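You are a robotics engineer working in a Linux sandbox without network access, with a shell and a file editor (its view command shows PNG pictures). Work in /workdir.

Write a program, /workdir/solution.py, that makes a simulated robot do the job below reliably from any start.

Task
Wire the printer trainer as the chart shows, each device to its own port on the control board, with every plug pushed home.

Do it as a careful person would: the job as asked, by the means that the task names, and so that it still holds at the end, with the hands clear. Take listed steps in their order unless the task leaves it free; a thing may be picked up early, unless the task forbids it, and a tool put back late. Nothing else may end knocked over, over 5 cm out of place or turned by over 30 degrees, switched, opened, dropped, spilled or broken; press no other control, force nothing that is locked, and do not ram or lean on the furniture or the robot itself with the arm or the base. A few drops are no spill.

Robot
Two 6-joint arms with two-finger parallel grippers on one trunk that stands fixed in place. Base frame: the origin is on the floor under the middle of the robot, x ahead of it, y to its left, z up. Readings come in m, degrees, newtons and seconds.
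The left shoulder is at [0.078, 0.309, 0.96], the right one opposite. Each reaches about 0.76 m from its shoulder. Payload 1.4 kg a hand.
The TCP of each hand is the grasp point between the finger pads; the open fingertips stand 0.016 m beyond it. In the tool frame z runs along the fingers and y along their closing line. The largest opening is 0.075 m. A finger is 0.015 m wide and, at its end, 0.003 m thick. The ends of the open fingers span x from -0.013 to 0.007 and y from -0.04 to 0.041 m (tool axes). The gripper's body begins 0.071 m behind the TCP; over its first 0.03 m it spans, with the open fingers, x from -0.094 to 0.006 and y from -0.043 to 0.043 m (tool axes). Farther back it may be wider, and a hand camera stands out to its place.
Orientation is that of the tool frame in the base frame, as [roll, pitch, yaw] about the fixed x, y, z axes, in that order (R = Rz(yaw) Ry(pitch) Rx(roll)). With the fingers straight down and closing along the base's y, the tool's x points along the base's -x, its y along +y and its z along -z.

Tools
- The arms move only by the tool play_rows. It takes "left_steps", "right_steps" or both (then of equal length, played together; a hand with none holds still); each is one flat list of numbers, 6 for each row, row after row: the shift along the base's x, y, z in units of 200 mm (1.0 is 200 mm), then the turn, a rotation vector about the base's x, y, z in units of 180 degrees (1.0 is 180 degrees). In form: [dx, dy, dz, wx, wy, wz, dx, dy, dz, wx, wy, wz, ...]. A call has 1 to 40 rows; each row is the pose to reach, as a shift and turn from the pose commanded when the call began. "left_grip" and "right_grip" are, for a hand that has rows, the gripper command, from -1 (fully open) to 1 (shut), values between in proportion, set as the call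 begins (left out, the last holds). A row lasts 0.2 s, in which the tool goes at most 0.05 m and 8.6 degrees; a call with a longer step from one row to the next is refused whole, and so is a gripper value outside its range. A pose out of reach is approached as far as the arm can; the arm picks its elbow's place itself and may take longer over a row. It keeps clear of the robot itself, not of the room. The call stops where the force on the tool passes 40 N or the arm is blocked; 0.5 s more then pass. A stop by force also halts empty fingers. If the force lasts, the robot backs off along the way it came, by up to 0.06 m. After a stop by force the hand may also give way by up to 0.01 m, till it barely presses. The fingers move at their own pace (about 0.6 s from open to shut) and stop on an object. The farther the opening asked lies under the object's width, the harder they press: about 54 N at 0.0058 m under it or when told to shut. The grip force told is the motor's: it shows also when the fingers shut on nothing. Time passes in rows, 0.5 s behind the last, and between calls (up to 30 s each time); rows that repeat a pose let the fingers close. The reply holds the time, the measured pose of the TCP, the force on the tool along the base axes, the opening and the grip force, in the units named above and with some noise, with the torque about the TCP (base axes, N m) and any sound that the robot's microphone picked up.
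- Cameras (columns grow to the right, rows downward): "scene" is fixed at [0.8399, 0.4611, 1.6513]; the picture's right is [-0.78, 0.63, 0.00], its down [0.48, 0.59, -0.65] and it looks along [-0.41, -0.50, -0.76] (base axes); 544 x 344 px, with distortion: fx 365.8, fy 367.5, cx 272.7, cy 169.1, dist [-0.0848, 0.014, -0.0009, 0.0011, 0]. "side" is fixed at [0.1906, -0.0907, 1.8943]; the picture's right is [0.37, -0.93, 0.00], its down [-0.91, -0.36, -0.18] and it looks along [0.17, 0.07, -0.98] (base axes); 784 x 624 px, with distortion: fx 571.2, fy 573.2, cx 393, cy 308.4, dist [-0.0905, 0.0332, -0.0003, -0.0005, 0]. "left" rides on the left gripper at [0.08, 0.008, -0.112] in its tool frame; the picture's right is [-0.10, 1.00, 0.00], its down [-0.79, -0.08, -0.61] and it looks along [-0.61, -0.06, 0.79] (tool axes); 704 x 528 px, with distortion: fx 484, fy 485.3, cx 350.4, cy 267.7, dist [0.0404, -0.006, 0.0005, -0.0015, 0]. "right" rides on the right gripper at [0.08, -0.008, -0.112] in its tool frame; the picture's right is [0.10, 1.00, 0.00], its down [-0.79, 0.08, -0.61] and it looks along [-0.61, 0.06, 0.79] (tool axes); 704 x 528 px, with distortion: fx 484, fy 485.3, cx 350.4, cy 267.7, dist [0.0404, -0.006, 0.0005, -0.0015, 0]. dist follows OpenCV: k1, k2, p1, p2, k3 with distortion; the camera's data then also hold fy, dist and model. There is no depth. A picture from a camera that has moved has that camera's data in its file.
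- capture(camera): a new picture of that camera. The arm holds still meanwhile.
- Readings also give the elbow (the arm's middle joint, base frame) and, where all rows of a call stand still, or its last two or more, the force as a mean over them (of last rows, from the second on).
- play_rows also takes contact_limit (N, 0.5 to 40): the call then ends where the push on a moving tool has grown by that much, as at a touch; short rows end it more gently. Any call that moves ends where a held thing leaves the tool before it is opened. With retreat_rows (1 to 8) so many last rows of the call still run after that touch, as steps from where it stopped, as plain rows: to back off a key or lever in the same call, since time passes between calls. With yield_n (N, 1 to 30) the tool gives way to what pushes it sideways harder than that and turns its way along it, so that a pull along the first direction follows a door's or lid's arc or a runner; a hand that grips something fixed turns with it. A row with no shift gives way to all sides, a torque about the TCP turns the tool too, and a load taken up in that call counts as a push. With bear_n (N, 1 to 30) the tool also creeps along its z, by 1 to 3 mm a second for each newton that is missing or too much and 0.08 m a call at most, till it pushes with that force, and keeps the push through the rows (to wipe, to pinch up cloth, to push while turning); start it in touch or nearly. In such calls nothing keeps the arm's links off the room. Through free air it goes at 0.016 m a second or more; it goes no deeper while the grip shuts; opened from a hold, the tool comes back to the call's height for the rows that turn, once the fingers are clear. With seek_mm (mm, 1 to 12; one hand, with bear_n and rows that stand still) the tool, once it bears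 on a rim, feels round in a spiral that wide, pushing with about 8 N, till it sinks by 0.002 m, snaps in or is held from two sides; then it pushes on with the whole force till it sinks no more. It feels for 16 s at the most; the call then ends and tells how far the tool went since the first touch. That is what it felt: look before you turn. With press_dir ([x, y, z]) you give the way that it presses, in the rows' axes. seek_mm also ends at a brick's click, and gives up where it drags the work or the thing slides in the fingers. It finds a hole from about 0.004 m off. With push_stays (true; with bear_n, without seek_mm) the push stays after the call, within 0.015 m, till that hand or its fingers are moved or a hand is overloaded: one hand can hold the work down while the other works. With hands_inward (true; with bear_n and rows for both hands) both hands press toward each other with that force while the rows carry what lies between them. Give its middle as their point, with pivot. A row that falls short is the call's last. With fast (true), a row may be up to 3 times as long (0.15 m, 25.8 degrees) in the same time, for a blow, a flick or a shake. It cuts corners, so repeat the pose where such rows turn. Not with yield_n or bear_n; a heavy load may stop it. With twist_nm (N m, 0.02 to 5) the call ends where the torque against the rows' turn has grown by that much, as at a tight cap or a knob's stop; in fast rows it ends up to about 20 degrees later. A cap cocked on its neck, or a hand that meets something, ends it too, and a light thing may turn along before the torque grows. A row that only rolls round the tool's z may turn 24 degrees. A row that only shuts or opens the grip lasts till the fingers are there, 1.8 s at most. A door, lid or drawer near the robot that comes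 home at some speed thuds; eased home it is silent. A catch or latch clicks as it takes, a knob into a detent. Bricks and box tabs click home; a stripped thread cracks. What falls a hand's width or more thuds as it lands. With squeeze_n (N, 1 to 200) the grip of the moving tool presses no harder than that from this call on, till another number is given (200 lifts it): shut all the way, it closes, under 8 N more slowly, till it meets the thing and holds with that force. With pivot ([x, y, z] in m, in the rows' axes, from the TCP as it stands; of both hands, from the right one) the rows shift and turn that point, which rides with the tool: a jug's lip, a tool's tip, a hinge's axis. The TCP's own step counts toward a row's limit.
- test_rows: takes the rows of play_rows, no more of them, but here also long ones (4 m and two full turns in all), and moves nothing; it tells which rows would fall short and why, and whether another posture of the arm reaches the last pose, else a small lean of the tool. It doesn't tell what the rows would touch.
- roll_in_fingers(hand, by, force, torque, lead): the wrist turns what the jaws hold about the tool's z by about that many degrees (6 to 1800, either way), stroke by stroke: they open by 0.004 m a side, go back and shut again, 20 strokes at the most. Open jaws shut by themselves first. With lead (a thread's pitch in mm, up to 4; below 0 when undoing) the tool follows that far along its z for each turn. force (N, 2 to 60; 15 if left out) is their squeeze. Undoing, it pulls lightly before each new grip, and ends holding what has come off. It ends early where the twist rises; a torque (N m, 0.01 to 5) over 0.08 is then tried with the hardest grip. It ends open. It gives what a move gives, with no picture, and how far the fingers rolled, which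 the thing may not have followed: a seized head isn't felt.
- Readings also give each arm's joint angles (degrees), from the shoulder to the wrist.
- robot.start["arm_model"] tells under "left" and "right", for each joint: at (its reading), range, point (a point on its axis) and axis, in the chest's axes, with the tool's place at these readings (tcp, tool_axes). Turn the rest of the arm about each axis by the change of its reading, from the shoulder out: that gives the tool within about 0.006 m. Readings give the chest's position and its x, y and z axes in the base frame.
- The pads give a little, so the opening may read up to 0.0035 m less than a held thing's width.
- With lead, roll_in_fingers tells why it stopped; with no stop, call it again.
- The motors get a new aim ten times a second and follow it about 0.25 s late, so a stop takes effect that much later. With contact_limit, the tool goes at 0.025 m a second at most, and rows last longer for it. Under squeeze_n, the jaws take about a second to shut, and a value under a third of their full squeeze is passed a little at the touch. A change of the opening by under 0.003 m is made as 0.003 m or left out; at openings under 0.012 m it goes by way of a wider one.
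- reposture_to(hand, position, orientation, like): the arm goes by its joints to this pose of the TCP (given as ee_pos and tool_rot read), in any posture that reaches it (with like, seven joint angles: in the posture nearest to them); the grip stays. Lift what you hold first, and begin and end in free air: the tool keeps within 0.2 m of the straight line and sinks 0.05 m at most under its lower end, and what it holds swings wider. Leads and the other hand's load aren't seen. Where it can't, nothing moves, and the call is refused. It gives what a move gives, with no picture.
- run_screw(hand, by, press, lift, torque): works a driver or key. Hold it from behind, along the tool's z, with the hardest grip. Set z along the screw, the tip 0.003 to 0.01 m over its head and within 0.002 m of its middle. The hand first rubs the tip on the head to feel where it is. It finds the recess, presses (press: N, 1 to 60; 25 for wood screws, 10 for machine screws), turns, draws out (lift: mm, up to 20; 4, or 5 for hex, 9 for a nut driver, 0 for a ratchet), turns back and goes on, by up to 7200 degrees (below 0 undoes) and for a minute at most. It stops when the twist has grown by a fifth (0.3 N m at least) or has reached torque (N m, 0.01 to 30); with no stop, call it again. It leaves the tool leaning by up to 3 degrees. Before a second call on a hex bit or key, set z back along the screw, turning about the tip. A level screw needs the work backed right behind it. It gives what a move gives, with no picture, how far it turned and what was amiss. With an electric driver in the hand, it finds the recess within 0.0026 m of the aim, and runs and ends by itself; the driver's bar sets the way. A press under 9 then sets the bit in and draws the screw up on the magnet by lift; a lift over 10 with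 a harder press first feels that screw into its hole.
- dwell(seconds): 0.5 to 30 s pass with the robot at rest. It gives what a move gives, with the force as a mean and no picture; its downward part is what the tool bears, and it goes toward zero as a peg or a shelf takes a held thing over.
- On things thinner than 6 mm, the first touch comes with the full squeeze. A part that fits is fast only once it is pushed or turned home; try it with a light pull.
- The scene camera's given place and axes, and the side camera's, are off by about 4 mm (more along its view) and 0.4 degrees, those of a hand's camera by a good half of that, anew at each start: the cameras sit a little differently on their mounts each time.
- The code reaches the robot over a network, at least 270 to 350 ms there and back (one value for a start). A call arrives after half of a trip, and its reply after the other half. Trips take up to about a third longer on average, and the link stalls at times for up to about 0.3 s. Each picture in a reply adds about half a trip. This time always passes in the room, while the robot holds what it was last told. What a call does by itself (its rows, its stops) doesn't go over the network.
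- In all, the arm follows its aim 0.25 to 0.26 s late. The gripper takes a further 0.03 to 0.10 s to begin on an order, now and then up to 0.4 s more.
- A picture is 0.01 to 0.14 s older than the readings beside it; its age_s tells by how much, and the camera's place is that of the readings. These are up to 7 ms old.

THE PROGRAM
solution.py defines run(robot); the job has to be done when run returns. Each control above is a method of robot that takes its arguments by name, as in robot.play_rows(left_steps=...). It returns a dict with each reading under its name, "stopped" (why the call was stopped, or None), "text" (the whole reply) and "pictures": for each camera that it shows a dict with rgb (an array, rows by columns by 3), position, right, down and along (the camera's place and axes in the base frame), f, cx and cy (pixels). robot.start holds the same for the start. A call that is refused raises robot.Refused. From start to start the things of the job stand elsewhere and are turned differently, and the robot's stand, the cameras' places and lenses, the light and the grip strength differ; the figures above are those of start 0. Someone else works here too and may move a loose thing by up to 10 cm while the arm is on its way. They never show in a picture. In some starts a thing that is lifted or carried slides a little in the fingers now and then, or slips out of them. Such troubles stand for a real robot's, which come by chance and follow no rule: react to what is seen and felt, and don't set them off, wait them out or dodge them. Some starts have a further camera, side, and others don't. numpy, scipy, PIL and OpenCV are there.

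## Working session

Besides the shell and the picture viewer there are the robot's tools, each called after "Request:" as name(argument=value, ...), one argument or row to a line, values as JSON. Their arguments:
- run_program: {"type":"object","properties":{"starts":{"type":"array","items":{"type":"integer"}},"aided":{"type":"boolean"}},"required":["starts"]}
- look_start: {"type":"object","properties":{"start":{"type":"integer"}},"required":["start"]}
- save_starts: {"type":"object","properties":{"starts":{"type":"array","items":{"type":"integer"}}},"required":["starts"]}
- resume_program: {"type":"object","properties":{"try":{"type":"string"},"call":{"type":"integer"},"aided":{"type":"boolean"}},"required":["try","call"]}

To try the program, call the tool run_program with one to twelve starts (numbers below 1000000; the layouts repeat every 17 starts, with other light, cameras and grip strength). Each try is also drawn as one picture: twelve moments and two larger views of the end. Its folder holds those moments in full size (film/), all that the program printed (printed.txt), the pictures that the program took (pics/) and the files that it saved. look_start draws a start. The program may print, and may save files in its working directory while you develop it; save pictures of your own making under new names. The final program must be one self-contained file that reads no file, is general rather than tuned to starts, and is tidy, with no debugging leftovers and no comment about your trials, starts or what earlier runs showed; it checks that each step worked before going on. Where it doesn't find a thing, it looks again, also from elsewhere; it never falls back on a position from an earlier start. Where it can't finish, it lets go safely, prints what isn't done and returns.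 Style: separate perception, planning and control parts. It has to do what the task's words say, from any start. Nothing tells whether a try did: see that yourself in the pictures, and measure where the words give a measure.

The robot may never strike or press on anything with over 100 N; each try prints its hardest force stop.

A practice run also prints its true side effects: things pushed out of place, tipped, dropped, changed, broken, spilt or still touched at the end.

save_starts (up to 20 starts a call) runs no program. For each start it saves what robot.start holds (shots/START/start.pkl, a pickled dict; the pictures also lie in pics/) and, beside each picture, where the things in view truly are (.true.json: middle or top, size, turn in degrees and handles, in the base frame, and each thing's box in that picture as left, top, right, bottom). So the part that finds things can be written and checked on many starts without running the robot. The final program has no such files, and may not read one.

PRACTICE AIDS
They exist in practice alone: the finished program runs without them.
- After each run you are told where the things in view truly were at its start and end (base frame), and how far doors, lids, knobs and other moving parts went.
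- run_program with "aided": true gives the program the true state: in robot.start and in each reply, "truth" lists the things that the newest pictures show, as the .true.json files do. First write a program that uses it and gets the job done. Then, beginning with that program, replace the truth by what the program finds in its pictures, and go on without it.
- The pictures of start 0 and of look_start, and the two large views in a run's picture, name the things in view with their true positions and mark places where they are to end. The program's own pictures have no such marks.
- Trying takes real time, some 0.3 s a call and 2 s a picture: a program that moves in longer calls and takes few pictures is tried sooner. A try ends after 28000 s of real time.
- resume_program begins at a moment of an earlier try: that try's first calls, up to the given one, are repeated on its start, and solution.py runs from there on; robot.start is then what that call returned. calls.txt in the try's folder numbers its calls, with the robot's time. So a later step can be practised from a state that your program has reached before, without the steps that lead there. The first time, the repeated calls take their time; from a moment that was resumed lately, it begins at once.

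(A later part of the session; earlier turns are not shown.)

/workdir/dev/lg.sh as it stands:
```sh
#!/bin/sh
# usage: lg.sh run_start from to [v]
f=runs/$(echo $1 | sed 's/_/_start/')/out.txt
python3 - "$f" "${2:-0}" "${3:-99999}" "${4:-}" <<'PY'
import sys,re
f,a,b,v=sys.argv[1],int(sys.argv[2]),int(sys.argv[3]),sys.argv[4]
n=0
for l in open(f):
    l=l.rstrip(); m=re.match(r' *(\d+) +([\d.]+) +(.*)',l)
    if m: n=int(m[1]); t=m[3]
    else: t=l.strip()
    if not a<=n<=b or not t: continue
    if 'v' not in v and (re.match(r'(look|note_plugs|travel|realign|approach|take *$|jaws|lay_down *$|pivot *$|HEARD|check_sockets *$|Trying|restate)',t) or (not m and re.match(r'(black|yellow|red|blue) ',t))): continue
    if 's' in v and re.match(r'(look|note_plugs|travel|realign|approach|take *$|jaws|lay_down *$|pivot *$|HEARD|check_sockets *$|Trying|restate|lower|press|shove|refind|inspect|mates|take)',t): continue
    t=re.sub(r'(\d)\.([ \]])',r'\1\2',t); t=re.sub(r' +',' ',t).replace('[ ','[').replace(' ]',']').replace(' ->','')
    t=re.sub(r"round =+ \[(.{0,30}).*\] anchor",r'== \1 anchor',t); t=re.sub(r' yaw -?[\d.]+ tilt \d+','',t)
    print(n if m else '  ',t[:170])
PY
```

```bash
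cd /workdir; for s in 3 4; do dev/lg.sh 021_$s 35 | grep -v "^[0-9]* refind\|stopped in row\|!! press\|press 6 \| take gap\|push_home [pXYZE]\|lower off" | cut -c1-130; done
```

```text
37 == 'port X', 'X MOTOR', 'port Y', anchor None
41 choose_grasp right [-63 296 7] cost 3.3 [102 5 0] hold [2.4 -0 10.6] 80.9 open 32
55 inspect hold [5.1 0.3 12.7] 73.6 q0.73 tip [-61.5 277.9 29.1] gap 16.2 [err [-3 3.1 0.9]]
58 inspect hold [3.5 0.9 15.1] 73.4 q0.81 tip [-77.5 209.7 7.1] gap 16.2 [err [-3.5 4.8 -0.6]]
61 shove off [-0.3 0.5 1.9] F [2.7 3 -2.7]
63 inspect hold [5.2 0.4 12.1] 73.5 q0.76 tip [-75.1 179 12.3] gap 15.7 [err [-4.2 2.9 -0.3]]
67 inspect hold [2.5 0.8 15.7] 68.3 q0.77 tip [-123.1 211.2 4.6] gap 15.7 [err [-4.9 6.2 -1.1]]
71 shove off [0.5 -1.4 2.4] F [2.2 2.5 -3]
73 inspect hold [3.7 1 14.7] 73.4 q0.69 tip [-118.3 179.4 11] gap 15.7 [err [-4.4 4.3 -1.5]]
77 inspect hold [3.2 0.9 15.5] 73.6 q0.83 tip [-14.4 211 8.6] gap 15.7 [err [-3.4 6.1 -1]]
80 shove off [-1.6 -1.6 0.3] F [3.9 3.6 -1.4]
82 inspect hold [6.7 0.3 10.9] 79.6 q0.74 tip [-15.6 173.2 12.3] gap 15.7 [err [-3.7 1.6 -0.7]]
86 inspect hold [4.9 0.3 12.7] 79.4 q0.63 tip [144.8 131.4 11.8] gap 15.7 [err [-0.5 3.6 -1.4]]
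89 shove off [-1.1 -4.7 -2.4] F [4.5 0.9 -1.8]
91 inspect hold [-4.6 0.9 24.9] 37.8 q0.53 tip [140.3 125.8 -1.8] gap 15.7 [err [14.2 1.8 -7.8]]
97 lay_down black [50 194 32] [-60 27 -0] q0.00/ [err [5.1 20 8.5]]
97 == 'port X', 'X MOTOR', 'port Y', anchor None
101 choose_grasp right [-147 246 9] cost 2.9 [60 15 0] hold [2.1 0 10.9] 71.7 open 32
115 inspect hold [3.8 -0.2 11.6] 66.3 q0.82 tip [-157.6 226.4 42.2] gap 16.5 [err [-1.9 -0.1 2.9]]
118 inspect hold [3.5 -0 11.2] 58.8 q0.81 tip [-44 206.8 8.5] gap 16.5 [err [-1.9 0.1 2.3]]
123 shove off [-1.4 -1.2 -0.6] F [3.5 2.6 -0.5]
125 inspect hold [4.5 -0.2 10.5] 64.3 q0.71 tip [-45.9 182.5 11.4] gap 16.0 [err [-3.1 -0.3 0.5]]
129 inspect hold [4.6 -0.4 8.7] 58.6 q0.64 tip [144 135.9 15.5] gap 16.0 [err [-1.5 1.8 4.1]]
134 shove off [-6.7 -5 -2.4] F [8.8 2 -0.5]
136 inspect hold [4.8 -0.3 9.9] 65.9 q0.58 tip [113.8 125 10.2] gap 16.0 [err [-2.9 0.1 -0.6]]
140 inspect hold [3.6 -0.2 11.7] 64.3 q0.59 tip [148.6 82.6 10.8] gap 16.0 [err [0.2 1.4 1.5]]
144 shove off [-1.5 -4.7 -2.8] F [7.9 1 -1.5]
146 inspect hold [-3.4 0 20.5] 0.5 q0.38 tip [146.2 80.1 0.9] gap 16.0 [err [9 1.2 -6.6]]
151 inspect hold [-3.6 -0.1 22.4] 11.9 q0.54 tip [26.8 47.9 34.9] gap 16.0 [err [0.6 7.4 -10.4]]
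158 press 28 tip [3.8 55.3 6.4] F [2 0.2 17.4]
159 press 36 tip [2.6 54.7 5] F [-1.4 -0.1 26.7]
161 inspect hold [-3.6 -0.2 22.4] 14.0 q0.48 tip [5.7 52 7] gap 16.0 [err [-1 8.7 -10.4]]
161 push_home MISS
165 inspect hold [-3.4 -0.2 22.1] 12.6 q0.58 tip [21.1 55.7 32.8] gap 16.0 [err [0.1 9.4 -8.2]]
172 press 28 tip [1.7 46.2 3.4] F [0.5 1.4 17.4]
173 press 36 tip [-1.9 44 0.6] F [-0.2 -0.5 24.6]
179 lay_down black [-57 -227 17] [140 53 -1] q0.00/ [err [-9.1 7.2 10.6]]
179 == 'port X', 'X MOTOR', 'port Y', anchor None
183 choose_grasp right [21 222 11] cost 5.9 [12 -5 15] hold [2.6 -0 16] 67.0 open 32
194 !! take the fingers did not close on the plug
194 == 'port X', 'X MOTOR', 'port Y', anchor None
198 choose_grasp right [44 16 19] cost 10.9 [96 -5 0] hold [-49 -0 15.1] -84.7 open 12 CABLE
209 lay_down black [-14 -184 21] [80 0 0] q0.00/ [err [3.5 0.6 3.3]]
209 == 'port X', 'X MOTOR', 'port Y', anchor None
213 choose_grasp right [23 234 7] cost 14.8 [28 -25 0] hold [105.6 0 -36.8] 101.4 open 19 CABLE
226 lay_down black [91 99 46] [-81 1 1] q0.00/ [no truth]
226 == 'port X', 'X MOTOR', 'port Y', anchor None
232 choose_grasp right [74 229 11] cost 12.1 [73 -15 0] hold [-98.1 -0 53.7] -71.5 open 19 CABLE
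243 lay_down black [3 200 21] [-60 0 -0] q0.00/ [no truth]
   Not done: no plug in port X, X MOTOR, port Y, Y MOTOR, port Z, Z MOTOR, port E, EXTRUDER, port STOP, END STOP, port FAN, FAN, p
244 end, cpu 62
35 == 'port X', 'X MOTOR', 'port Y', anchor None
39 choose_grasp right [-25 -236 6] cost 2.5 [-81 15 0] hold [1.5 0 13.4] 73.0 open 32
52 inspect hold [3.8 -0 14.1] 67.2 q0.79 tip [-31 -215.8 33.7] gap 16.6 [err [1 -0.3 0.3]]
55 inspect hold [3.5 -0.1 13.7] 63.3 q0.72 tip [-46.3 -211.5 8.5] gap 16.6 [err [1.6 -0.7 0.6]]
59 shove off [0.4 1 1.8] F [4.6 -1.2 -0.9]
61 inspect hold [4.7 -0.1 12.3] 64.6 q0.67 tip [-45.1 -182.3 13.6] gap 15.8 [err [0.7 0.3 1.6]]
65 inspect hold [4.5 -0.1 12.5] 47.6 q0.65 tip [-119.3 -213.7 6.7] gap 15.8 [err [-0.4 -0.4 1]]
69 shove off [-1.9 2 2.8] F [4.4 -1.8 -2.1]
71 inspect hold [4.6 -0.1 12.1] 49.0 q0.68 tip [-122.3 -189.2 13.4] gap 15.8 [err [-0.4 0.8 1.6]]
75 inspect hold [4.5 -0.1 12.1] 48.9 q0.69 tip [-80.2 -160.4 24.8] gap 15.8 [err [0.8 0.8 2.5]]
79 shove off [0.3 0.1 3.5] F [2.7 -2 -0.9]
81 inspect hold [3.4 0.1 14.7] 46.7 q0.73 tip [-80.2 -144.1 23.8] gap 15.8 [err [0.5 -1.1 -0]]
85 inspect hold [3.2 0.1 13.7] 58.9 q0.70 tip [-28.6 -139 27.5] gap 15.8 [err [0.6 0 1.6]]
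90 shove off [-0.9 1.6 3.9] F [5.4 -0.6 -2.5]
92 inspect hold [2.8 0.1 15.2] 47.9 q0.74 tip [-45.7 -134.5 23.8] gap 15.8 [err [1.4 0.6 -0.1]]
97 lay_down black [-30 -182 22] [80 18 -0] q0.00/ [err [3.8 13.5 4.2]]
97 == 'port X', 'X MOTOR', 'port Y', anchor None
101 choose_grasp right [-115 -252 7] cost 3.3 [-64 15 0] hold [1.6 0 12.8] 72.8 open 32
114 inspect hold [3.7 -0.2 13.7] 64.4 q0.83 tip [-122.8 -235 36.7] gap 16.6 [err [-0.2 -1 2]]
117 inspect hold [3.5 -0.2 13.9] 63.0 q0.81 tip [43 -211.7 11.4] gap 16.6 [err [1 -0.5 0.9]]
122 shove off [-2.6 -0 1.5] F [7 -1.9 -2]
124 inspect hold [4.4 -0.2 12.6] 63.2 q0.71 tip [41.9 -183.8 13.9] gap 15.8 [err [0.8 0.7 1.7]]
128 inspect hold [4.5 -0.1 12.9] 66.7 q0.63 tip [129.9 -80.6 11.8] gap 15.8 [err [0.2 1.3 0.9]]
132 shove off [-4.2 -1.3 -1.1] F [8.6 -0.7 -1.9]
134 inspect hold [4.3 0.1 13.1] 68.9 q0.61 tip [112.7 -80.3 14] gap 15.8 [err [0.1 2.5 1.1]]
138 inspect hold [4.5 -0.2 12.5] 67.9 q0.64 tip [135.3 -147.2 11.9] gap 15.8 [err [-0.5 -0.5 1.1]]
143 shove off [-1.7 1.2 -1.3] F [9.7 -0.6 -2]
145 inspect hold [6.1 -0.2 10.8] 78.8 q0.57 tip [112.9 -139.2 14.1] gap 15.8 [err [-2.1 -0.2 2.4]]
149 inspect hold [5.5 -0.4 11.4] 78.0 q0.50 tip [140.6 -182.7 1.9] gap 15.8 [err [-2 0.3 0.9]]
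151 shove off [-0.2 2.9 0.9] F [8.8 -2.2 -2.6]
153 inspect hold [6.1 -0.3 10.4] 78.8 q0.54 tip [113.5 -183 13.6] gap 15.8 [err [-3.2 -0.1 1.7]]
158 lay_down black [28 -239 11] [80 0 0] q0.00/ [err [1.9 -4 1.2]]
158 == 'port X', 'X MOTOR', 'port Y', anchor None
162 choose_grasp right [85 -228 6] cost 12.1 [3 -15 0] hold [-10.7 0 35.6] -12.2 open 19 CABLE
170 !! take the fingers did not close on the plug
170 == 'port X', 'X MOTOR', 'port Y', anchor None
174 choose_grasp right [26 -236 11] cost 6.1 [-82 -5 30] hold [2.6 -0 14.7] 71.2 open 32
188 inspect hold [5.6 -0.3 16.2] 80.6 q0.72 tip [22.8 -214.4 30.6] gap 16.6 [err [1.1 -1 0.5]]
191 inspect hold [4.8 -0.1 16.3] 66.2 q0.73 tip [-1.3 -214.7 6.4] gap 16.6 [err [1.7 -1.1 1.8]]
195 shove off [-2.3 3 4.1] F [3.4 -2.4 -1]
197 inspect hold [-0.9 -0.1 21.4] 24.7 q0.66 tip [-3.3 -203.9 9.5] gap 15.8 [err [0.8 1.3 2]]
202 inspect hold [-2 -0.1 23.3] 33.3 q0.79 tip [24.3 -110 36.8] gap 15.8 [err [0.2 -0.7 0.5]]
209 press 28 tip [19.2 -107.3 18.5] F [1.1 1.1 24.2]
210 press 36 tip [17.1 -105.5 13.1] F [-0.4 0.3 29.9]
212 inspect hold [-0.9 -0.2 22.6] 31.4 q0.66 tip [22.8 -109.3 21.7] gap 15.8 [err [-0.2 0.6 0.5]]
212 push_home MISS
216 inspect hold [-1 -0.2 20.9] 25.7 q0.71 tip [20.8 -110.6 35.9] gap 15.8 [err [-0.1 2.2 1.8]]
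223 press 28 tip [20.4 -107.1 18.1] F [-0.4 -0.8 23.9]
224 push_home SNAP
226 == 'port Y' anchor Y MOTOR
230 mates ([[4.048, 2.792, 0.014], [4.628, 2.374, 0.006], [5.097, 2.899, 0.028]], [])
232 mates ([[11.302, 9.616, 0.015], [11.956, 8.203, 0.007], [11.55, 7.736, 0.028]], [])
234 mates ([[16.296, 14.731, 0.014], [14.132, 14.986, 0.028], [16.324, 13.108, 0.007]], [])
236 mates ([[23.17, 23.697, 0.014], [21.007, 23.742, 0.028], [21.612, 23.409, 0.007]], [])
238 mates ([[24.433, 32.402, 0.014], [26.765, 31.771, 0.028], [27.503, 30.789, 0.007]], [1])
238 choose_grasp right [71 -249 7] cost 13.6 [-8 -15 0] hold [-32.2 -0 20.5] -79.0 open 19 CABLE
251 lay_down black [-27 -182 23] [-120 0 1] q0.00/ [err [-17.7 3.6 -3.9]]
251 == 'port Y' anchor Y MOTOR
255 mates ([[-275.024, 8.68, 0.013], [-647.533, 0.525, 0.012], [1.57, 8.814, 0.061]], [])
257 mates ([[-11.552, 5.258, 0.013], [-154.788, 2.377, 0.012], [-169.65, 4.711, 0.061]], [])
259 mates ([[-183.274, 17.508, 0.013], [1.671, 11.671, 0.013], [-131.061, 17.364, 0.061]], [])
261 mates ([[-120.762, 23.775, 0.013], [-151.459, 19.221, 0.012], [-284.802, 23.905, 0.061]], [])
263 mates ([[-168.272, 30.545, 0.013], [17.522, 29.967, 0.012], [-11.18, 30.174, 0.061]], [1])
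263 choose_grasp right [71 -209 6] cost 15.2 [103 25 0] hold [64.3 -0 69.4] 67.4 open 19 CABLE
274 lay_down black [-16 135 17] [122 1 0] q0.00/ [no truth]
   Not done: no plug in port X, X MOTOR, port Y, port Z, Z MOTOR, port E, EXTRUDER, port STOP, END STOP, port FAN, FAN, port HEAT,
275 end, cpu 111
```

```bash
cd /workdir; sed -n 54,64p runs/021_start4/calls.txt | cut -c1-900; dev/lg.sh 021_4 53 61 v; python3 dev/rl.py 3 0.8 021_4 55 61 65 71 191 197
```

```text
54 156.0 s play_rows
55 156.3 s capture
56 158.6 s play_rows
57 160.4 s play_rows
58 162.0 s play_rows
59 165.9 s play_rows
60 167.4 s play_rows
61 167.7 s capture
62 169.3 s play_rows
63 173.1 s play_rows
64 174.1 s play_rows
55 look right [-46 -220 36] [-90 -25 -0] share 0.96 step 0.5
55 inspect hold [3.5 -0.1 13.7] 63.3 q0.72 tip [-46.3 -211.5 8.5] gap 16.6 [err [1.6 -0.7 0.6]]
57 lower off [-1.1 1.4 1] F [-1.2 -0.3 2]
59 shove off [0.4 1 1.8] F [4.6 -1.2 -0.9]
61 look right [-45 -193 41] [-90 -25 1] share 0.76 step 0.8
61 inspect hold [4.7 -0.1 12.3] 64.6 q0.67 tip [-45.1 -182.3 13.6] gap 15.8 [err [0.7 0.3 1.6]]
```

View /workdir/pics/m1.png

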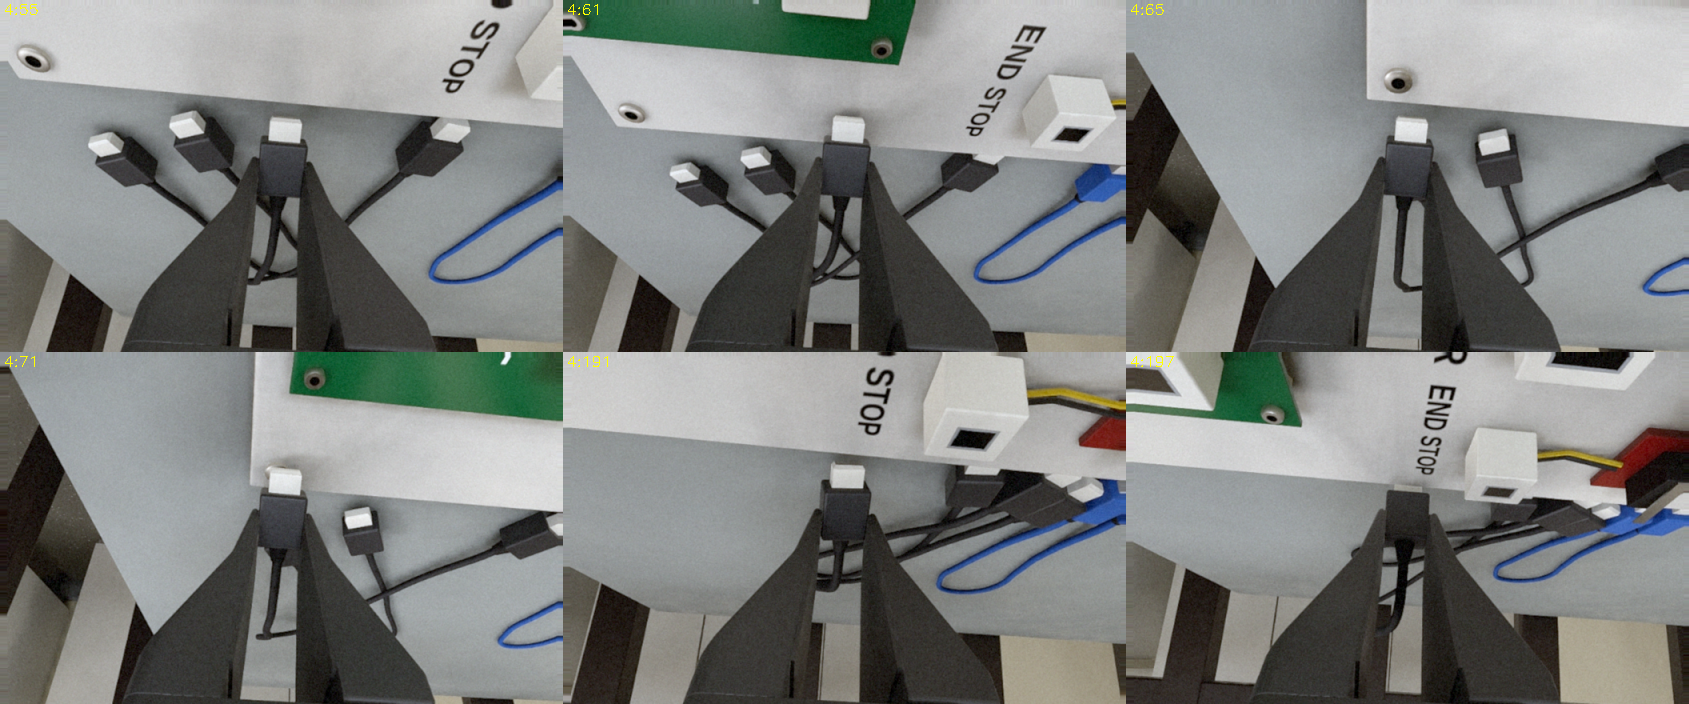

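```bash
cd /workdir; dev/lg.sh 019_0 35 | grep "inspect\|shove\|lower\|push_home\|choose" | cut -c1-120 | head -40; ls dev; for s in 8; do dev/lg.sh 021_$s 35 | grep -v "^[0-9]* refind\|stopped in row\|!! press\|press \| take gap\|push_home [pXYZE]\|lower off\|mates" | cut -c1-110; done
```

```text
39 choose_grasp left [-36 260 6] cost 2.9 [81 15 0] hold [1.5 0 13.4] 74.5 open 32
48 lower off [0.9 0.2 1.6] F [-1.3 -0.3 2.8]
52 inspect hold [0.6 0.5 16.3] 67.3 q0.78 tip [-42.4 243.8 34.3] gap 16.6 [err [-0.6 0.4 -0.2]]
55 inspect hold [-1.2 0.1 19.7] 79.1 q0.71 tip [-54.8 209.4 9.6] gap 16.6 [err [1.6 3.3 -0.5]]
56 lower off [-0.8 -2.1 4.7] F [-0.1 1.1 1.5]
60 shove off [3 -1.9 14.3] F [-2.4 6 2.9]
62 inspect hold [-5.9 -0.7 26.4] 13.9 q0.46 tip [-47.8 210.2 6.8] gap 16.0 [err [5.8 8.6 -3.4]]
71 choose_grasp right [-188 171 7] cost 2.5 [94 15 0] hold [1.7 0 12.6] 73.5 open 32
80 lower off [0.2 0.9 0.9] F [-1.6 -2.5 2.1]
84 inspect hold [1.8 0.9 13.3] 63.8 q0.80 tip [-185.7 154.9 40.4] gap 16.6 [err [-0.7 0.5 1.1]]
87 inspect hold [2.3 1 12.4] 48.9 q0.70 tip [-13 209.2 10.4] gap 16.6 [err [0.1 -0.3 1.8]]
88 lower off [-2 -0.7 -0.4] F [-3.8 -2.2 1.5]
93 shove off [-2.3 -1.3 1.8] F [3.2 5.9 -1.7]
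95 inspect hold [-3.3 1.1 17.7] 38.4 q0.64 tip [-16.4 206.3 3.9] gap 16.0 [err [-0.7 0.2 0.9]]
99 inspect hold [-3 0.5 16.6] 37.4 q0.66 tip [37.7 211.9 11.2] gap 16.0 [err [-0.2 -0.4 1.1]]
101 lower off [-2.5 -0.6 0.3] F [-1.9 -1.6 1.5]
106 shove off [-4.2 2.3 0.6] F [8.3 6 -3.1]
108 inspect hold [-3.7 1.3 15.7] 30.7 q0.44 tip [26.9 209.1 2.7] gap 16.0 [err [-0.7 0 2.6]]
113 inspect hold [-3.9 1.2 17.8] 37.4 q0.66 tip [23.5 167.2 37.3] gap 16.0 [err [-0.6 0.4 1.2]]
113 push_home Z MOTOR
119 lower off [-0.7 0.6 0.1] F [-2.5 -0.2 3.2]
122 push_home SNAP
130 choose_grasp right [-8 242 11] cost 5.0 [-4 -15 15] hold [3.5 -0 13.6] 80.1 side open 32
base.py
bot2.py
cam.py
crop.py
dbg.py
e1.py
e10.py
e11.py
e12.py
e13.py
e2.py
e3.py
e4.py
e5.py
e6.py
e7.py
e8.py
e9.py
ed.py
hook.py
kin.py
lg.sh
load.py
mk.sh
mk2.sh
mk3.sh
mont.py
rig.py
rl.py
t1.py
t10.py
t11.py
t12.py
t13.py
t14.py
t15.py
t16.py
t17.py
t18.py
t19.py
t2.py
t20.py
t3.py
t4.py
t5.py
t6.py
t7.py
t8.py
t9.py
track.py
trainers.pkl
util.py
38 choose_grasp right [-54 220 6] cost 2.3 [90 5 0] hold [2.3 0 11.5] 81.3 open 32
49 inspect hold [4.6 0.5 13.9] 73.2 q0.81 tip [-56.5 200.9 32.5] gap 16.3 [err [-0.6 1.6 -2]]
52 inspect hold [4.1 0.4 13] 72.3 q0.85 tip [-2.3 201.2 10.1] gap 16.3 [err [-0.9 2.3 0.5]]
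57 shove off [1.4 0.3 -0.2] F [6.2 3.4 -2.4]
59 inspect hold [5.1 0.3 11.6] 73.2 q0.72 tip [0.4 182 11.3] gap 15.8 [err [-2.7 1.9 -0.2]]
63 inspect hold [3.6 0.5 12.7] 65.8 q0.56 tip [146.2 131.3 7.6] gap 15.8 [err [2.5 0.4 -1.6]]
66 shove off [-2.9 -2.9 -2.9] F [8 4.3 -2.6]
68 inspect hold [5.2 0.3 12] 86.6 q0.52 tip [112.4 126.8 10.8] gap 15.8 [err [0.2 -0.2 -3]]
72 inspect hold [5.1 0.4 12.6] 79.4 q0.51 tip [146.5 94.8 9.5] gap 15.8 [err [2.7 -0.5 0.3]]
76 shove off [-0.9 -0.4 -0.5] F [6.4 3 -1.6]
78 inspect hold [5.2 0.2 12.2] 85.6 q0.46 tip [115.9 104 11.3] gap 15.8 [err [0.2 -1.8 -2.2]]
82 inspect hold [4.5 0.6 13.7] 79.6 q0.66 tip [-117.2 211.9 8.8] gap 15.8 [err [-3.2 2.4 1.7]]
85 shove off [-0.7 -1.7 2.1] F [2.5 3.8 -2.7]
87 inspect hold [5.1 0.6 12.6] 72.7 q0.63 tip [-120 178.8 11.1] gap 15.8 [err [-4 0.6 0.5]]
92 lay_down black [-111 181 24] [-100 0 0] q0.00/ [err [-3.1 4.3 5]]
92 == 'port X', 'X MOTOR', 'port Y', anchor None
96 choose_grasp right [-108 178 20] cost 3.2 [80 5 0] hold [2.4 0 10.5] 79.5 open 32
108 inspect hold [2.5 -0.2 9.2] 71.7 q0.67 tip [-111.1 160.3 50.9] gap 16.3 [err [0.1 1.6 1]]
111 inspect hold [1.4 0.1 10.7] 58.4 q0.72 tip [-44.3 215 8.5] gap 16.3 [err [-0.4 2.6 2.3]]
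116 shove off [1 -0.4 0.2] F [3.5 4.1 -2.2]
118 inspect hold [0.3 0.2 10.2] 47.1 q0.54 tip [-44.8 195.6 9] gap 15.8 [err [-1.9 3.7 1.2]]
122 inspect hold [1.8 0.2 9.8] 58.0 q0.65 tip [-30.2 201.9 11.8] gap 15.8 [err [-1 2.1 2]]
127 shove off [-3 -1.1 -2.3] F [5 5 -1.7]
129 inspect hold [3.4 -0.1 8.7] 72.2 q0.65 tip [-30.5 182.7 14.1] gap 15.8 [err [-0.5 0.7 1.3]]
133 inspect hold [0.7 -0 12.6] 78.7 q0.62 tip [146 -36.3 8.4] gap 16.1 [err [3.5 0.7 -3.7]]
136 shove off [-0.7 -3.3 -1.3] F [6.1 1 -1.3]
138 inspect hold [3.1 -0.1 9.5] 76.1 q0.54 tip [115.6 -38.5 10.4] gap 16.1 [err [-0.5 0.5 -2.2]]
142 inspect hold [0.8 -0 12.4] 78.7 q0.64 tip [147 -143.1 9.4] gap 15.8 [err [3.8 -0.2 -2.9]]
147 shove off [-1.7 -0 0.5] F [5.9 0.2 -2.8]
149 inspect hold [0.8 -0.1 12.5] 79.7 q0.52 tip [118.2 -140.5 10.2] gap 15.8 [err [2.8 -0.6 -2.9]]
154 lay_down black [-14 -138 21] [120 -0 0] q0.00/ [err [-1.4 -1.4 0.1]]
154 == 'port X', 'X MOTOR', 'port Y', anchor None
158 choose_grasp right [-12 -137 21] cost 2.5 [-60 -15 0] hold [2.4 -0 9.7] 80.9 open 32
170 inspect hold [0.4 0.3 9.6] 71.5 q0.69 tip [-17.9 -126.8 45.2] gap 16.3 [err [1.5 -1.7 -1.8]]
173 inspect hold [-1.9 0.4 12.6] 79.7 q0.74 tip [-47.5 -210.2 7] gap 16.3 [err [-0.2 -7.1 -1.6]]
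177 shove off [-4.5 -0.3 0.2] F [2.3 -1.6 -2]
179 inspect hold [-6.5 1 17.8] 46.4 q0.59 tip [-48.7 -203 3.4] gap 16.1 [err [1.5 -12.7 -3.3]]
183 inspect hold [-4.9 1.1 14.5] 53.4 q0.65 tip [-42.8 -205.4 15.6] gap 16.1 [err [1.3 -9.3 -3.4]]
187 shove off [-4.6 0.7 -1.5] F [3.5 -1.5 -1.7]
189 inspect hold [-0.7 0.5 11.7] 71.6 q0.59 tip [-52 -181.6 9.7] gap 16.1 [err [1.2 -4.7 -2.1]]
193 inspect hold [-2.5 0.6 13.6] 79.5 q0.74 tip [-90.7 -210 11.6] gap 16.1 [err [0.3 -6.8 -1.8]]
199 shove off [2.4 1.3 4.1] F [1.5 -1 -2.7]
201 inspect hold [0.5 0.4 9.5] 71.3 q0.66 tip [-86.9 -182.9 13.3] gap 16.1 [err [1 -2.4 0.1]]
205 inspect hold [-2.1 0.5 13.2] 80.3 q0.72 tip [49.5 -211.3 12.6] gap 16.1 [err [0.4 -7.3 -2]]
209 shove off [-5.1 0.9 1.4] F [-0.8 -3 -3.2]
211 inspect hold [-5.6 0.7 12.9] 30.8 q0.56 tip [39.9 -203.3 7.5] gap 16.1 [err [1.2 0.4 0.5]]
216 lay_down black [5 -222 23] [80 35 -0] q0.00/ [err [0.1 -3.8 7.9]]
216 == 'port X', 'X MOTOR', 'port Y', anchor None
221 choose_grasp right [80 -219 6] cost 2.8 [-101 5 0] hold [2.2 0 12.3] 81.2 open 32
235 inspect hold [2.7 0.2 14] 73.1 q0.81 tip [81.9 -203 30.5] gap 16.3 [err [-0.4 -2.3 -3.6]]
238 inspect hold [2.1 0.3 13.9] 65.5 q0.79 tip [46.5 -211.3 6.6] gap 16.3 [err [0.6 -3.5 -0.7]]
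242 shove off [-1.5 1.8 1.4] F [-1.2 -1.6 -3.1]
244 inspect hold [3.4 0.1 12.7] 79.3 q0.72 tip [44.9 -181.5 13.9] gap 16.1 [err [0.8 -1.5 0.3]]
248 inspect hold [0.8 0.5 16.4] 82.2 q0.61 tip [145.8 -183.9 11.7] gap 16.1 [err [4.1 0 -3.2]]
252 shove off [0.5 1.2 4.2] F [6.3 -0.9 -2.2]
254 inspect hold [2.3 0.5 14.8] 73.1 q0.51 tip [119 -184 9.9] gap 16.1 [err [3.7 1 -0.6]]
258 inspect hold [1.4 0.6 15.4] 65.5 q0.79 tip [122.9 -215.1 10.8] gap 16.1 [err [1.6 -5.3 -1.3]]
262 shove off [1.8 -0.1 -0.1] F [-5 -0.8 2.2]
264 inspect hold [1.8 0.5 16] 72.2 q0.60 tip [122.4 -186 7.2] gap 16.1 [err [1.3 -5.7 -2.1]]
268 inspect hold [2 0.3 15.4] 75.1 q0.64 tip [141.1 -65 9.8] gap 16.1 [err [4.8 -0.1 -1.5]]
273 shove off [-0.3 -2.3 0.9] F [4.6 1 -2.7]
275 inspect hold [3.9 0.2 12.6] 88.5 q0.61 tip [111.9 -67.9 14.1] gap 16.1 [err [1.2 -0 0.5]]
280 lay_down black [-12 180 19] [-60 0 -0] q0.00/ [err [-2.1 9.5 -0.6]]
280 == 'port X', 'X MOTOR', 'port Y', anchor None
284 choose_grasp right [-10 170 21] cost 1.9 [124 35 0] hold [0.5 0 12.9] 38.4 open 32
296 inspect hold [3.5 0.1 18.1] 49.4 q0.78 tip [3.2 149.2 49.9] gap 16.1 [err [0.2 0.1 -0.5]]
299 inspect hold [3 0.1 19.3] 49.6 q0.88 tip [-75.3 209 10] gap 16.1 [err [-1.4 1.9 0.6]]
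303 shove off [0.7 -1.1 4.4] F [4.4 5.3 -0.2]
305 inspect hold [3.8 0.1 17.6] 49.6 q0.87 tip [-73.6 186.1 13.1] gap 15.8 [err [0.1 0.5 1.1]]
309 inspect hold [3.1 0.1 19.2] 49.6 q0.90 tip [-50.6 159 20.1] gap 15.8 [err [0.4 0.9 -0.3]]
313 shove off [0.4 -0.5 2] F [4 5.2 -2]
315 inspect hold [4.2 0 16.9] 49.6 q0.86 tip [-49 135.1 23.1] gap 15.8 [err [-0.1 -0.1 0.8]]
319 inspect hold [3.7 0.1 17.8] 49.6 q0.84 tip [-24.5 137.7 20.9] gap 15.8 [err [1.3 -0.2 0.6]]
327 shove off [0.7 0.6 5.6] F [7.7 2.3 -1.3]
329 inspect hold [1.9 0.2 20.5] 45.3 q0.95 tip [-41.7 135.3 23.4] gap 15.8 [err [2.9 0 -0.8]]
333 inspect hold [2.6 -0 19] 47.7 q0.83 tip [-24.8 88.6 26.1] gap 15.8 [err [1.5 -0.5 0.1]]
343 shove off [0.2 2.5 7.7] F [6.2 2.3 -1.5]
345 inspect hold [0.1 0.2 22.4] 39.8 q0.80 tip [-37.2 91.6 23.7] gap 15.8 [err [4.5 0.2 -1.9]]
350 lay_down black [-51 180 26] [-60 25 0] q0.00/ [err [-1.3 12.5 0.5]]
350 == 'port X', 'X MOTOR', 'port Y', anchor None
354 choose_grasp right [-49 166 26] cost 1.9 [76 15 -15] hold [0.7 0 12.6] 37.3 open 32
365 inspect hold [-0.5 0.2 15.4] 41.0 q0.90 tip [-52.6 148.4 46.8] gap 16.3 [err [0.6 0.6 0.5]]
368 inspect hold [-0.8 0.2 16] 38.5 q0.83 tip [-114 160.1 18.5] gap 16.3 [err [-0.5 0.8 0.5]]
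372 shove off [4.3 2.2 4.3] F [3.3 3.4 -2.6]
374 inspect hold [-0.8 0.2 16] 38.5 q0.87 tip [-104.9 148.9 22.3] gap 16.1 [err [-0.6 0.9 0.5]]
378 inspect hold [-2 0.4 17.7] 37.4 q0.81 tip [-124.4 211.5 9.9] gap 16.1 [err [-1.9 2.7 0]]
382 shove off [4.8 1 6.2] F [2 5.5 -0.8]
384 inspect hold [-2.1 0.3 18] 38.4 q0.81 tip [-114.1 198.8 11.9] gap 16.1 [err [-0.8 2.4 0.3]]
388 inspect hold [-2.8 0.3 18.9] 38.3 q0.75 tip [30.3 210.6 13.9] gap 16.1 [err [0.2 3.2 -2]]
393 shove off [1.2 -2 3.4] F [5.9 5.9 -0.6]
395 inspect hold [-6.4 -0.1 19.2] 17.9 q0.62 tip [31.1 203.5 9.9] gap 15.8 [err [1 1.9 -0.2]]
400 inspect hold [-5.8 0.1 18.3] 12.1 q0.64 tip [24.9 166.8 37.3] gap 15.8 [err [0.9 0.8 0.2]]
409 inspect hold [-4.3 -0.4 15.5] 10.9 q0.52 tip [22.9 162.7 28.6] gap 15.8 [err [0.1 -0.2 0.5]]
409 push_home MISS
414 inspect hold [-3.8 -0.3 15.2] 7.9 q0.63 tip [25.3 164.4 37.4] gap 15.8 [err [0.2 -0.7 1.4]]
419 push_home SNAP
   Not done: no plug in port X, X MOTOR, port Y, Y MOTOR, port Z, port E, EXTRUDER, port STOP, END STOP, port 
422 end, cpu 72
```

```bash
cd /workdir; ls runs; grep -l "squeeze" dev/e*.py; sed -n 1,200p dev/e11.py | cut -c1-220 | head -70
```

```text
002_start0
003_start0
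004_start0
004_start17
005_start0
006_start0
007_start0
008_start0
009_start0
010_start0
011_start0
012_start0
013_start0
013_start1
013_start2
013_start3
014_start10
014_start11
014_start12
014_start4
014_start5
014_start6
014_start7
014_start8
014_start9
015_start0
015_start4
016_start0
016_start4
017_start0
017_start11
017_start2
017_start4
017_start8
018_start0
018_start11
018_start2
018_start4
019_start0
020_start0
020_start1
020_start3
020_start4
021_start0
021_start1
021_start10
021_start3
021_start4
021_start8
dev/e5.py
dev/e6.py
dev/e7.py
def tplugs(robot,B):
    out=[]
    for t in robot.truth:
        if 'plug' in t['name']:
            out.append((t['name'].split()[0],np.array(t['centre'])-B,t['yaw'],t['tilt'],t['foot_top_z']))
    return out
def run(robot):
    sys.stdout=open('out.txt','w',buffering=1); robot=Count(robot); log=[]
    socks=[s for c in make_connections() for s in c]; edges=TrainerEdges(socks); S={s.name:s for s in socks}
    B=find_trainer([View(p) for p in robot.start['pictures'].values()])
    Bt=np.array([t['centre'] for t in robot.start['truth'] if 'trainer' in t['name']][0]) if any('trainer' in t['name'] for t in robot.start['truth']) else None
    Bt=np.array([round((B[0,3]-0.01)/0.05)*0.05+0.01,round((B[1,3]-0.01)/0.05)*0.05+0.01,0.74]); print(Bt)
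    a=Arm(robot,'right'); a.calibration=Calibration(a.kinematics,B,a.mount); s=-1
    def go(q,**k):
        a.correction*=0; a.follow(np.linspace(a.q,q,int(abs(q-a.q).max()/0.12)+2)[1:],**k)
    def look(tag=''):
        v=a.look(edges); log.append((tag,slim(v),robot.truth,a.calibration.mount(),a.gap)); return v
    def aim(target,dist,head,lean):
        g=grid(np.arange(-40,41,10),np.arange(-20,41,10),[-20,0,20],[-0.04,0,0.04,0.08]); R=hand_turn((head+g[:,0])*DEG,(lean+g[:,1])*DEG,g[:,2]*DEG)
        M=a.calibration.mount(); d=M[:3,:3]@unit(np.array([0,-0.3,1])); T=pose(target-(dist+g[:,3:4])*(R@d)-R@M[:3,3],R)
        q=a.calibration.posture(T); c=np.where(np.isnan(q[:,0])|(T[:,2,3]<0.1)|(T[:,0,3]>0.15)|(T[:,1,3]<-0.38),1e9,abs(g[:,0])/2+abs(g[:,1])+abs(g[:,2])*1.5+abs(g[:,3])*200)
        go(q[c.argmin()]); v=look(); print('view',v.registered,v.share,a.correction*1e3)
    def near(p): return min(tplugs(robot,Bt),key=lambda t:norm(t[1]-p))
    def rep(tag,T=None):
        e=offset(a.tool(),T) if T is not None else np.zeros(6)
        print(tag,robot.n,'t',robot.t,'err',e[:3]*1e3,e[3:]/DEG,'gap',a.gap,'F',a.force,a.heard); a.heard=''
    def at(p,R): return pose(np.array(p)-R@PINCH,R)
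    def show(tag):
        robot.capture(camera='side'); print('SIDE',robot.n,tag,[(np.round(t[1]*1e3).tolist(),t[2],t[3]) for t in tplugs(robot,Bt) if t[0]=='black' and not any(norm(t[1]-u[1])<0.002 for u in first)])
    def pick(p):
        _,c,yaw,tilt,_=near(p); R=lying((yaw+90)*DEG); P=pose(c+R[:,2]*0.0095,R)
        H=pose(PINCH,about(1,75*DEG))@pose([-0.002,0,0.0145]); T=P@inv(H)
        go(a.posture(shifted(T,[0,0,0.09])),opening=0.032,hold=0); a.line(shifted(T,[0,0,0.03])); look('hover'); rep('hover',shifted(T,[0,0,0.03]))
        a.line(T,step=0.005); rep('down',T); a.settle(T,0.0015); rep('settled',T)
        a.jaws(0,20,6); rep('shut',T); a.line(shifted(T,[0,0,0.05])); look('lifted'); inhand()
    def inhand():
        T=a.tool(); _,c,yaw,tilt,_=near(T[:3,3]); loc=(inv(T)@np.r_[c,1])[:3]
        n=about(2,yaw*DEG)@np.array([0,np.sin(tilt*DEG),np.cos(tilt*DEG)])
        cands=[T[:3,:3].T@(n*[u,u,-1]*[1,1,1 if n[2]>=0 else -1]) for u in (1,-1)]
        print('   in hand',loc*1e3,yaw,tilt,[np.arctan2(m[0],m[2])/DEG for m in cands]); return loc,tilt
    def pivot():
        R=hand_turn(-90*DEG,-35*DEG); W=np.array([-0.09,-0.2,0])
        a.line(at(W+[0,-0.03,0.05],R),step=0.02,hold=0); T=at(W+[0,-0.025,0.023],R); a.line(T); a.settle(T,0.002); rep('wall',T)
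        a.jaws(0,1,4)
        a.line(at(W+[0,0.021,0.027],R),step=0.003); look('pushed'); loc,tilt=inhand(); th=35-tilt; print('pinch',(a.tool()@np.r_[PINCH,1])[:3]*1e3)
        a.line(at(W+[0,-0.008,0.03],R),hold=0); a.jaws(0,200); a.line(at(W+[0,-0.01,0.08],R)); look('pivoted'); loc,tilt=inhand()
        return pose(loc*[1,0,1],about(1,(35-tilt)*DEG))@pose([0,0,0.0095])
    def put(H,seat):
        T=seat@inv(H); tip=(H@[0,0,0.008,1])[:3]
        a.line(shifted(T,[0,0,0.03])); Th=shifted(T,[0,0,0.013]); a.line(Th,step=0.005); look('over'); rep(' over',Th); a.settle(Th,0.0007,tip); rep(' settled',Th)
        a.line(shifted(T,[0,0,0.005]),step=0.004,hold=1); rep(' touch',T)
        q=a.posture(T); a.play([a.pressing(q,[0,0,-F],tip) for F in (6,9,12,15,18,20,22,24)],hold=1); ok='snap' in a.heard; rep(' push',T)
        look('pushed'); inhand(); a.play(a.q,hold=1)
        return ok
    def pull(H):
        tip=(H@[0,0,0.008,1])[:3]; q=a.q.copy()
        for F in (10,16,20,24,28,32):
            a.play(a.pressing(q,[0,0,F],tip),hold=1)
            if 'pop' in a.heard: a.heard=''; return True
    try:
        first=tplugs(type('o',(),{'truth':robot.start['truth']}),Bt)
        a.play([],opening=0.0,hold=1)
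        for t,d,head,lean in [((-0.04,s*0.06,0.02),0.33,0,0),((-0.04,s*0.1,0.02),0.28,-s*80,-10),((-0.02,s*0.14,0.02),0.27,-s*80,20),((-0.04,s*0.1,0.02),0.28,s*80,0)]:
            aim(np.array(t),d,head,lean)
        right=sorted([t[1] for t in first if t[0]=='black' and t[1][1]<0],key=lambda c:c[0]); robot.truth=robot.start['truth']
        if Bt[0]>0.5:
            pick(right[1]); T=a.tool()
            for z in (0.1,0.2,0.27):
                R=T[:3,:3]; a.line(at([-0.13,-0.24,z],R),step=0.02); show('z%g'%z); robot.capture(camera='scene')
            a.line(at([-0.17,-0.05,0.2],R),step=0.02); show('moved'); robot.capture(camera='scene')
```

```bash
cd /workdir; sed -n 1,246p src/b_views.py | sed -n 150,246p
```

```text
                return expected, np.zeros((6, 6)), 0.0
            pixels, found = rising_edges(soft if reach > 2 else plain, pixels, normals, reach)
            points, pixels, normals = self.points[index[found]], pixels[found], normals[found]
            for _ in range(4):
                misses = np.array([((view.project(points, c) - pixels) * normals).sum(1)
                                   for c in nudged(camera, np.eye(7, 6, -1) * 1e-6)])
                slope = (misses[1:] - misses[0]) / 1e-6
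                trust = 1 / (1 + (misses[0] / (0.2 * reach)) ** 2)
                information = (slope * trust) @ slope.T
                pull = slope @ (trust * misses[0]) + weight @ offset(camera, expected)
                camera = nudged(camera, -np.linalg.solve(information + weight, pull))
            share = (abs(misses[0]) < 0.7).sum() / len(index)
        return camera, information, share


def rising_edges(image, pixels, normals, reach):
    """The strongest step from dark to bright along each normal, and whether there is one."""
    steps = np.arange(-reach - 1, reach + 1.01, 0.5)
    line = pixels[:, None] + steps[:, None] * normals[:, None]
    along = np.c_[-normals[:, 1], normals[:, 0]][:, None]
    profile = np.mean([sample(image, line + k * along, np.nan) for k in (-1, 0, 1)], 0)
    rise = np.nan_to_num(profile[:, 2:] - profile[:, :-2])
    peak = (rise[:, 1:-1] >= rise[:, :-2]) & (rise[:, 1:-1] > rise[:, 2:])
    score = peak * np.minimum(rise[:, 1:-1], 0.3) * (1 - 0.5 * abs(steps[2:-2]) / reach)
    best = score.argmax(1)
    before, top, after = (rise[np.arange(len(best)), best + k] for k in (0, 1, 2))
    shift = steps[best + 2] + 0.25 * (before - after) / np.minimum(before - 2 * top + after, -1e-9)
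    return pixels + np.clip(shift, -reach, reach)[:, None] * normals, score.max(1) > 0.03


class Calibration:
    """Where an arm truly is, learnt from its camera's pictures of the trainer (a Kalman filter).

    The state holds each joint's offset, sag and play, the camera's mount and the trainer's place.
    """

    def __init__(self, kinematics, trainer, mount):
        self.kinematics, self.trainer, self.nominal_mount = kinematics, trainer, mount
        self.state = np.r_[np.zeros(6), 0, 0.05, -0.1, 0.55, 0.4, 0, 0.2, 0.07, 0.02, 0.1, 0.1, 0.1, np.zeros(10)] * DEG
        self.spread = np.diag(np.r_[np.array([1.5, 1.5, 1.5, 2.5, 3, 3, 0.01, 0.1, 0.15, 0.4, 0.4, 0.1] + [0.1] * 6) * DEG,
                                    [2 * MM] * 3, [0.25 * DEG] * 3, 12 * MM, 12 * MM, 4 * MM, 2 * DEG] ** 2)
        self.pictures = 0

    def errors(self, q, driven, state):
        return state[..., :6] + state[..., 6:12] * self.kinematics.weight_torque(q) - state[..., 12:18] * driven

    def place(self, state=None):
        """The trainer's pose in the base frame."""
        state = self.state if state is None else state
        return nudged(self.trainer, np.insert(state[..., 24:], [3, 3], 0, -1))

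    def mount(self, state=None):
        state = self.state if state is None else state
        return self.nominal_mount @ nudged(np.eye(4), state[..., 18:24])

    def tool(self, q, driven=0, state=None):
        """True tool poses for joint readings; driven tells which way each motor presses (-1 to 1)."""
        state = self.state if state is None else state
        return inv(self.place(state)) @ self.kinematics.forward(q + self.errors(q, driven, state))

    def posture(self, tool, driven=0, margin=4 * DEG):
        """Joint readings that give these true tool poses; NaN where they are out of reach."""
        q = self.kinematics.inverse(self.place() @ tool)
        q = q - self.errors(np.nan_to_num(q), driven, self.state)
        low, high = self.kinematics.limits
        within = ((q > low + margin) & (q < high - margin)).all(-1) & (q[..., 2] > 25 * DEG)
        return np.where(within[..., None], q, np.nan)

    def update(self, view, q, driven, edges):
        """Sets the view's pose, from the trainer's edges as far as they show, and learns from it."""
        def predict(state):
            states = state + np.eye(29, 28, -1) * 1e-6
            cameras = self.tool(q, driven, states) @ self.mount(states)
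            return cameras[0], offset(cameras[1:], cameras[0]).T / 1e-6

        expected, slope = predict(self.state)
        noise = slope[:, :6] @ slope[:, :6].T * (0.07 * DEG) ** 2
        spread = slope @ self.spread @ slope.T + noise
        view.pose = expected
        if self.pictures < 3:
            camera, information, share = edges.fit(view, edges.search(view, expected), expected, spread, (8, 6, 4, 3, 2, 2))
        else:
            camera, information, share = edges.fit(view, expected, expected, spread, (7, 4, 3, 2, 2))
        step = offset(camera, expected)
        view.share, view.step = share, step
        if share < (0.5 if self.pictures < 4 else 0.35) or step @ inv(spread) @ step > 60:
            return False
        before, predicted = self.state, expected
        for _ in range(3):
            total = slope @ self.spread @ slope.T + noise + inv(information + np.eye(6))
            gain = self.spread @ slope.T @ inv(total)
            self.state = before + gain @ (offset(camera, predicted) + slope @ (self.state - before))
            predicted, slope = predict(self.state)
        self.spread = self.spread - gain @ total @ gain.T
        self.pictures += 1
        view.pose = camera
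        return True
```

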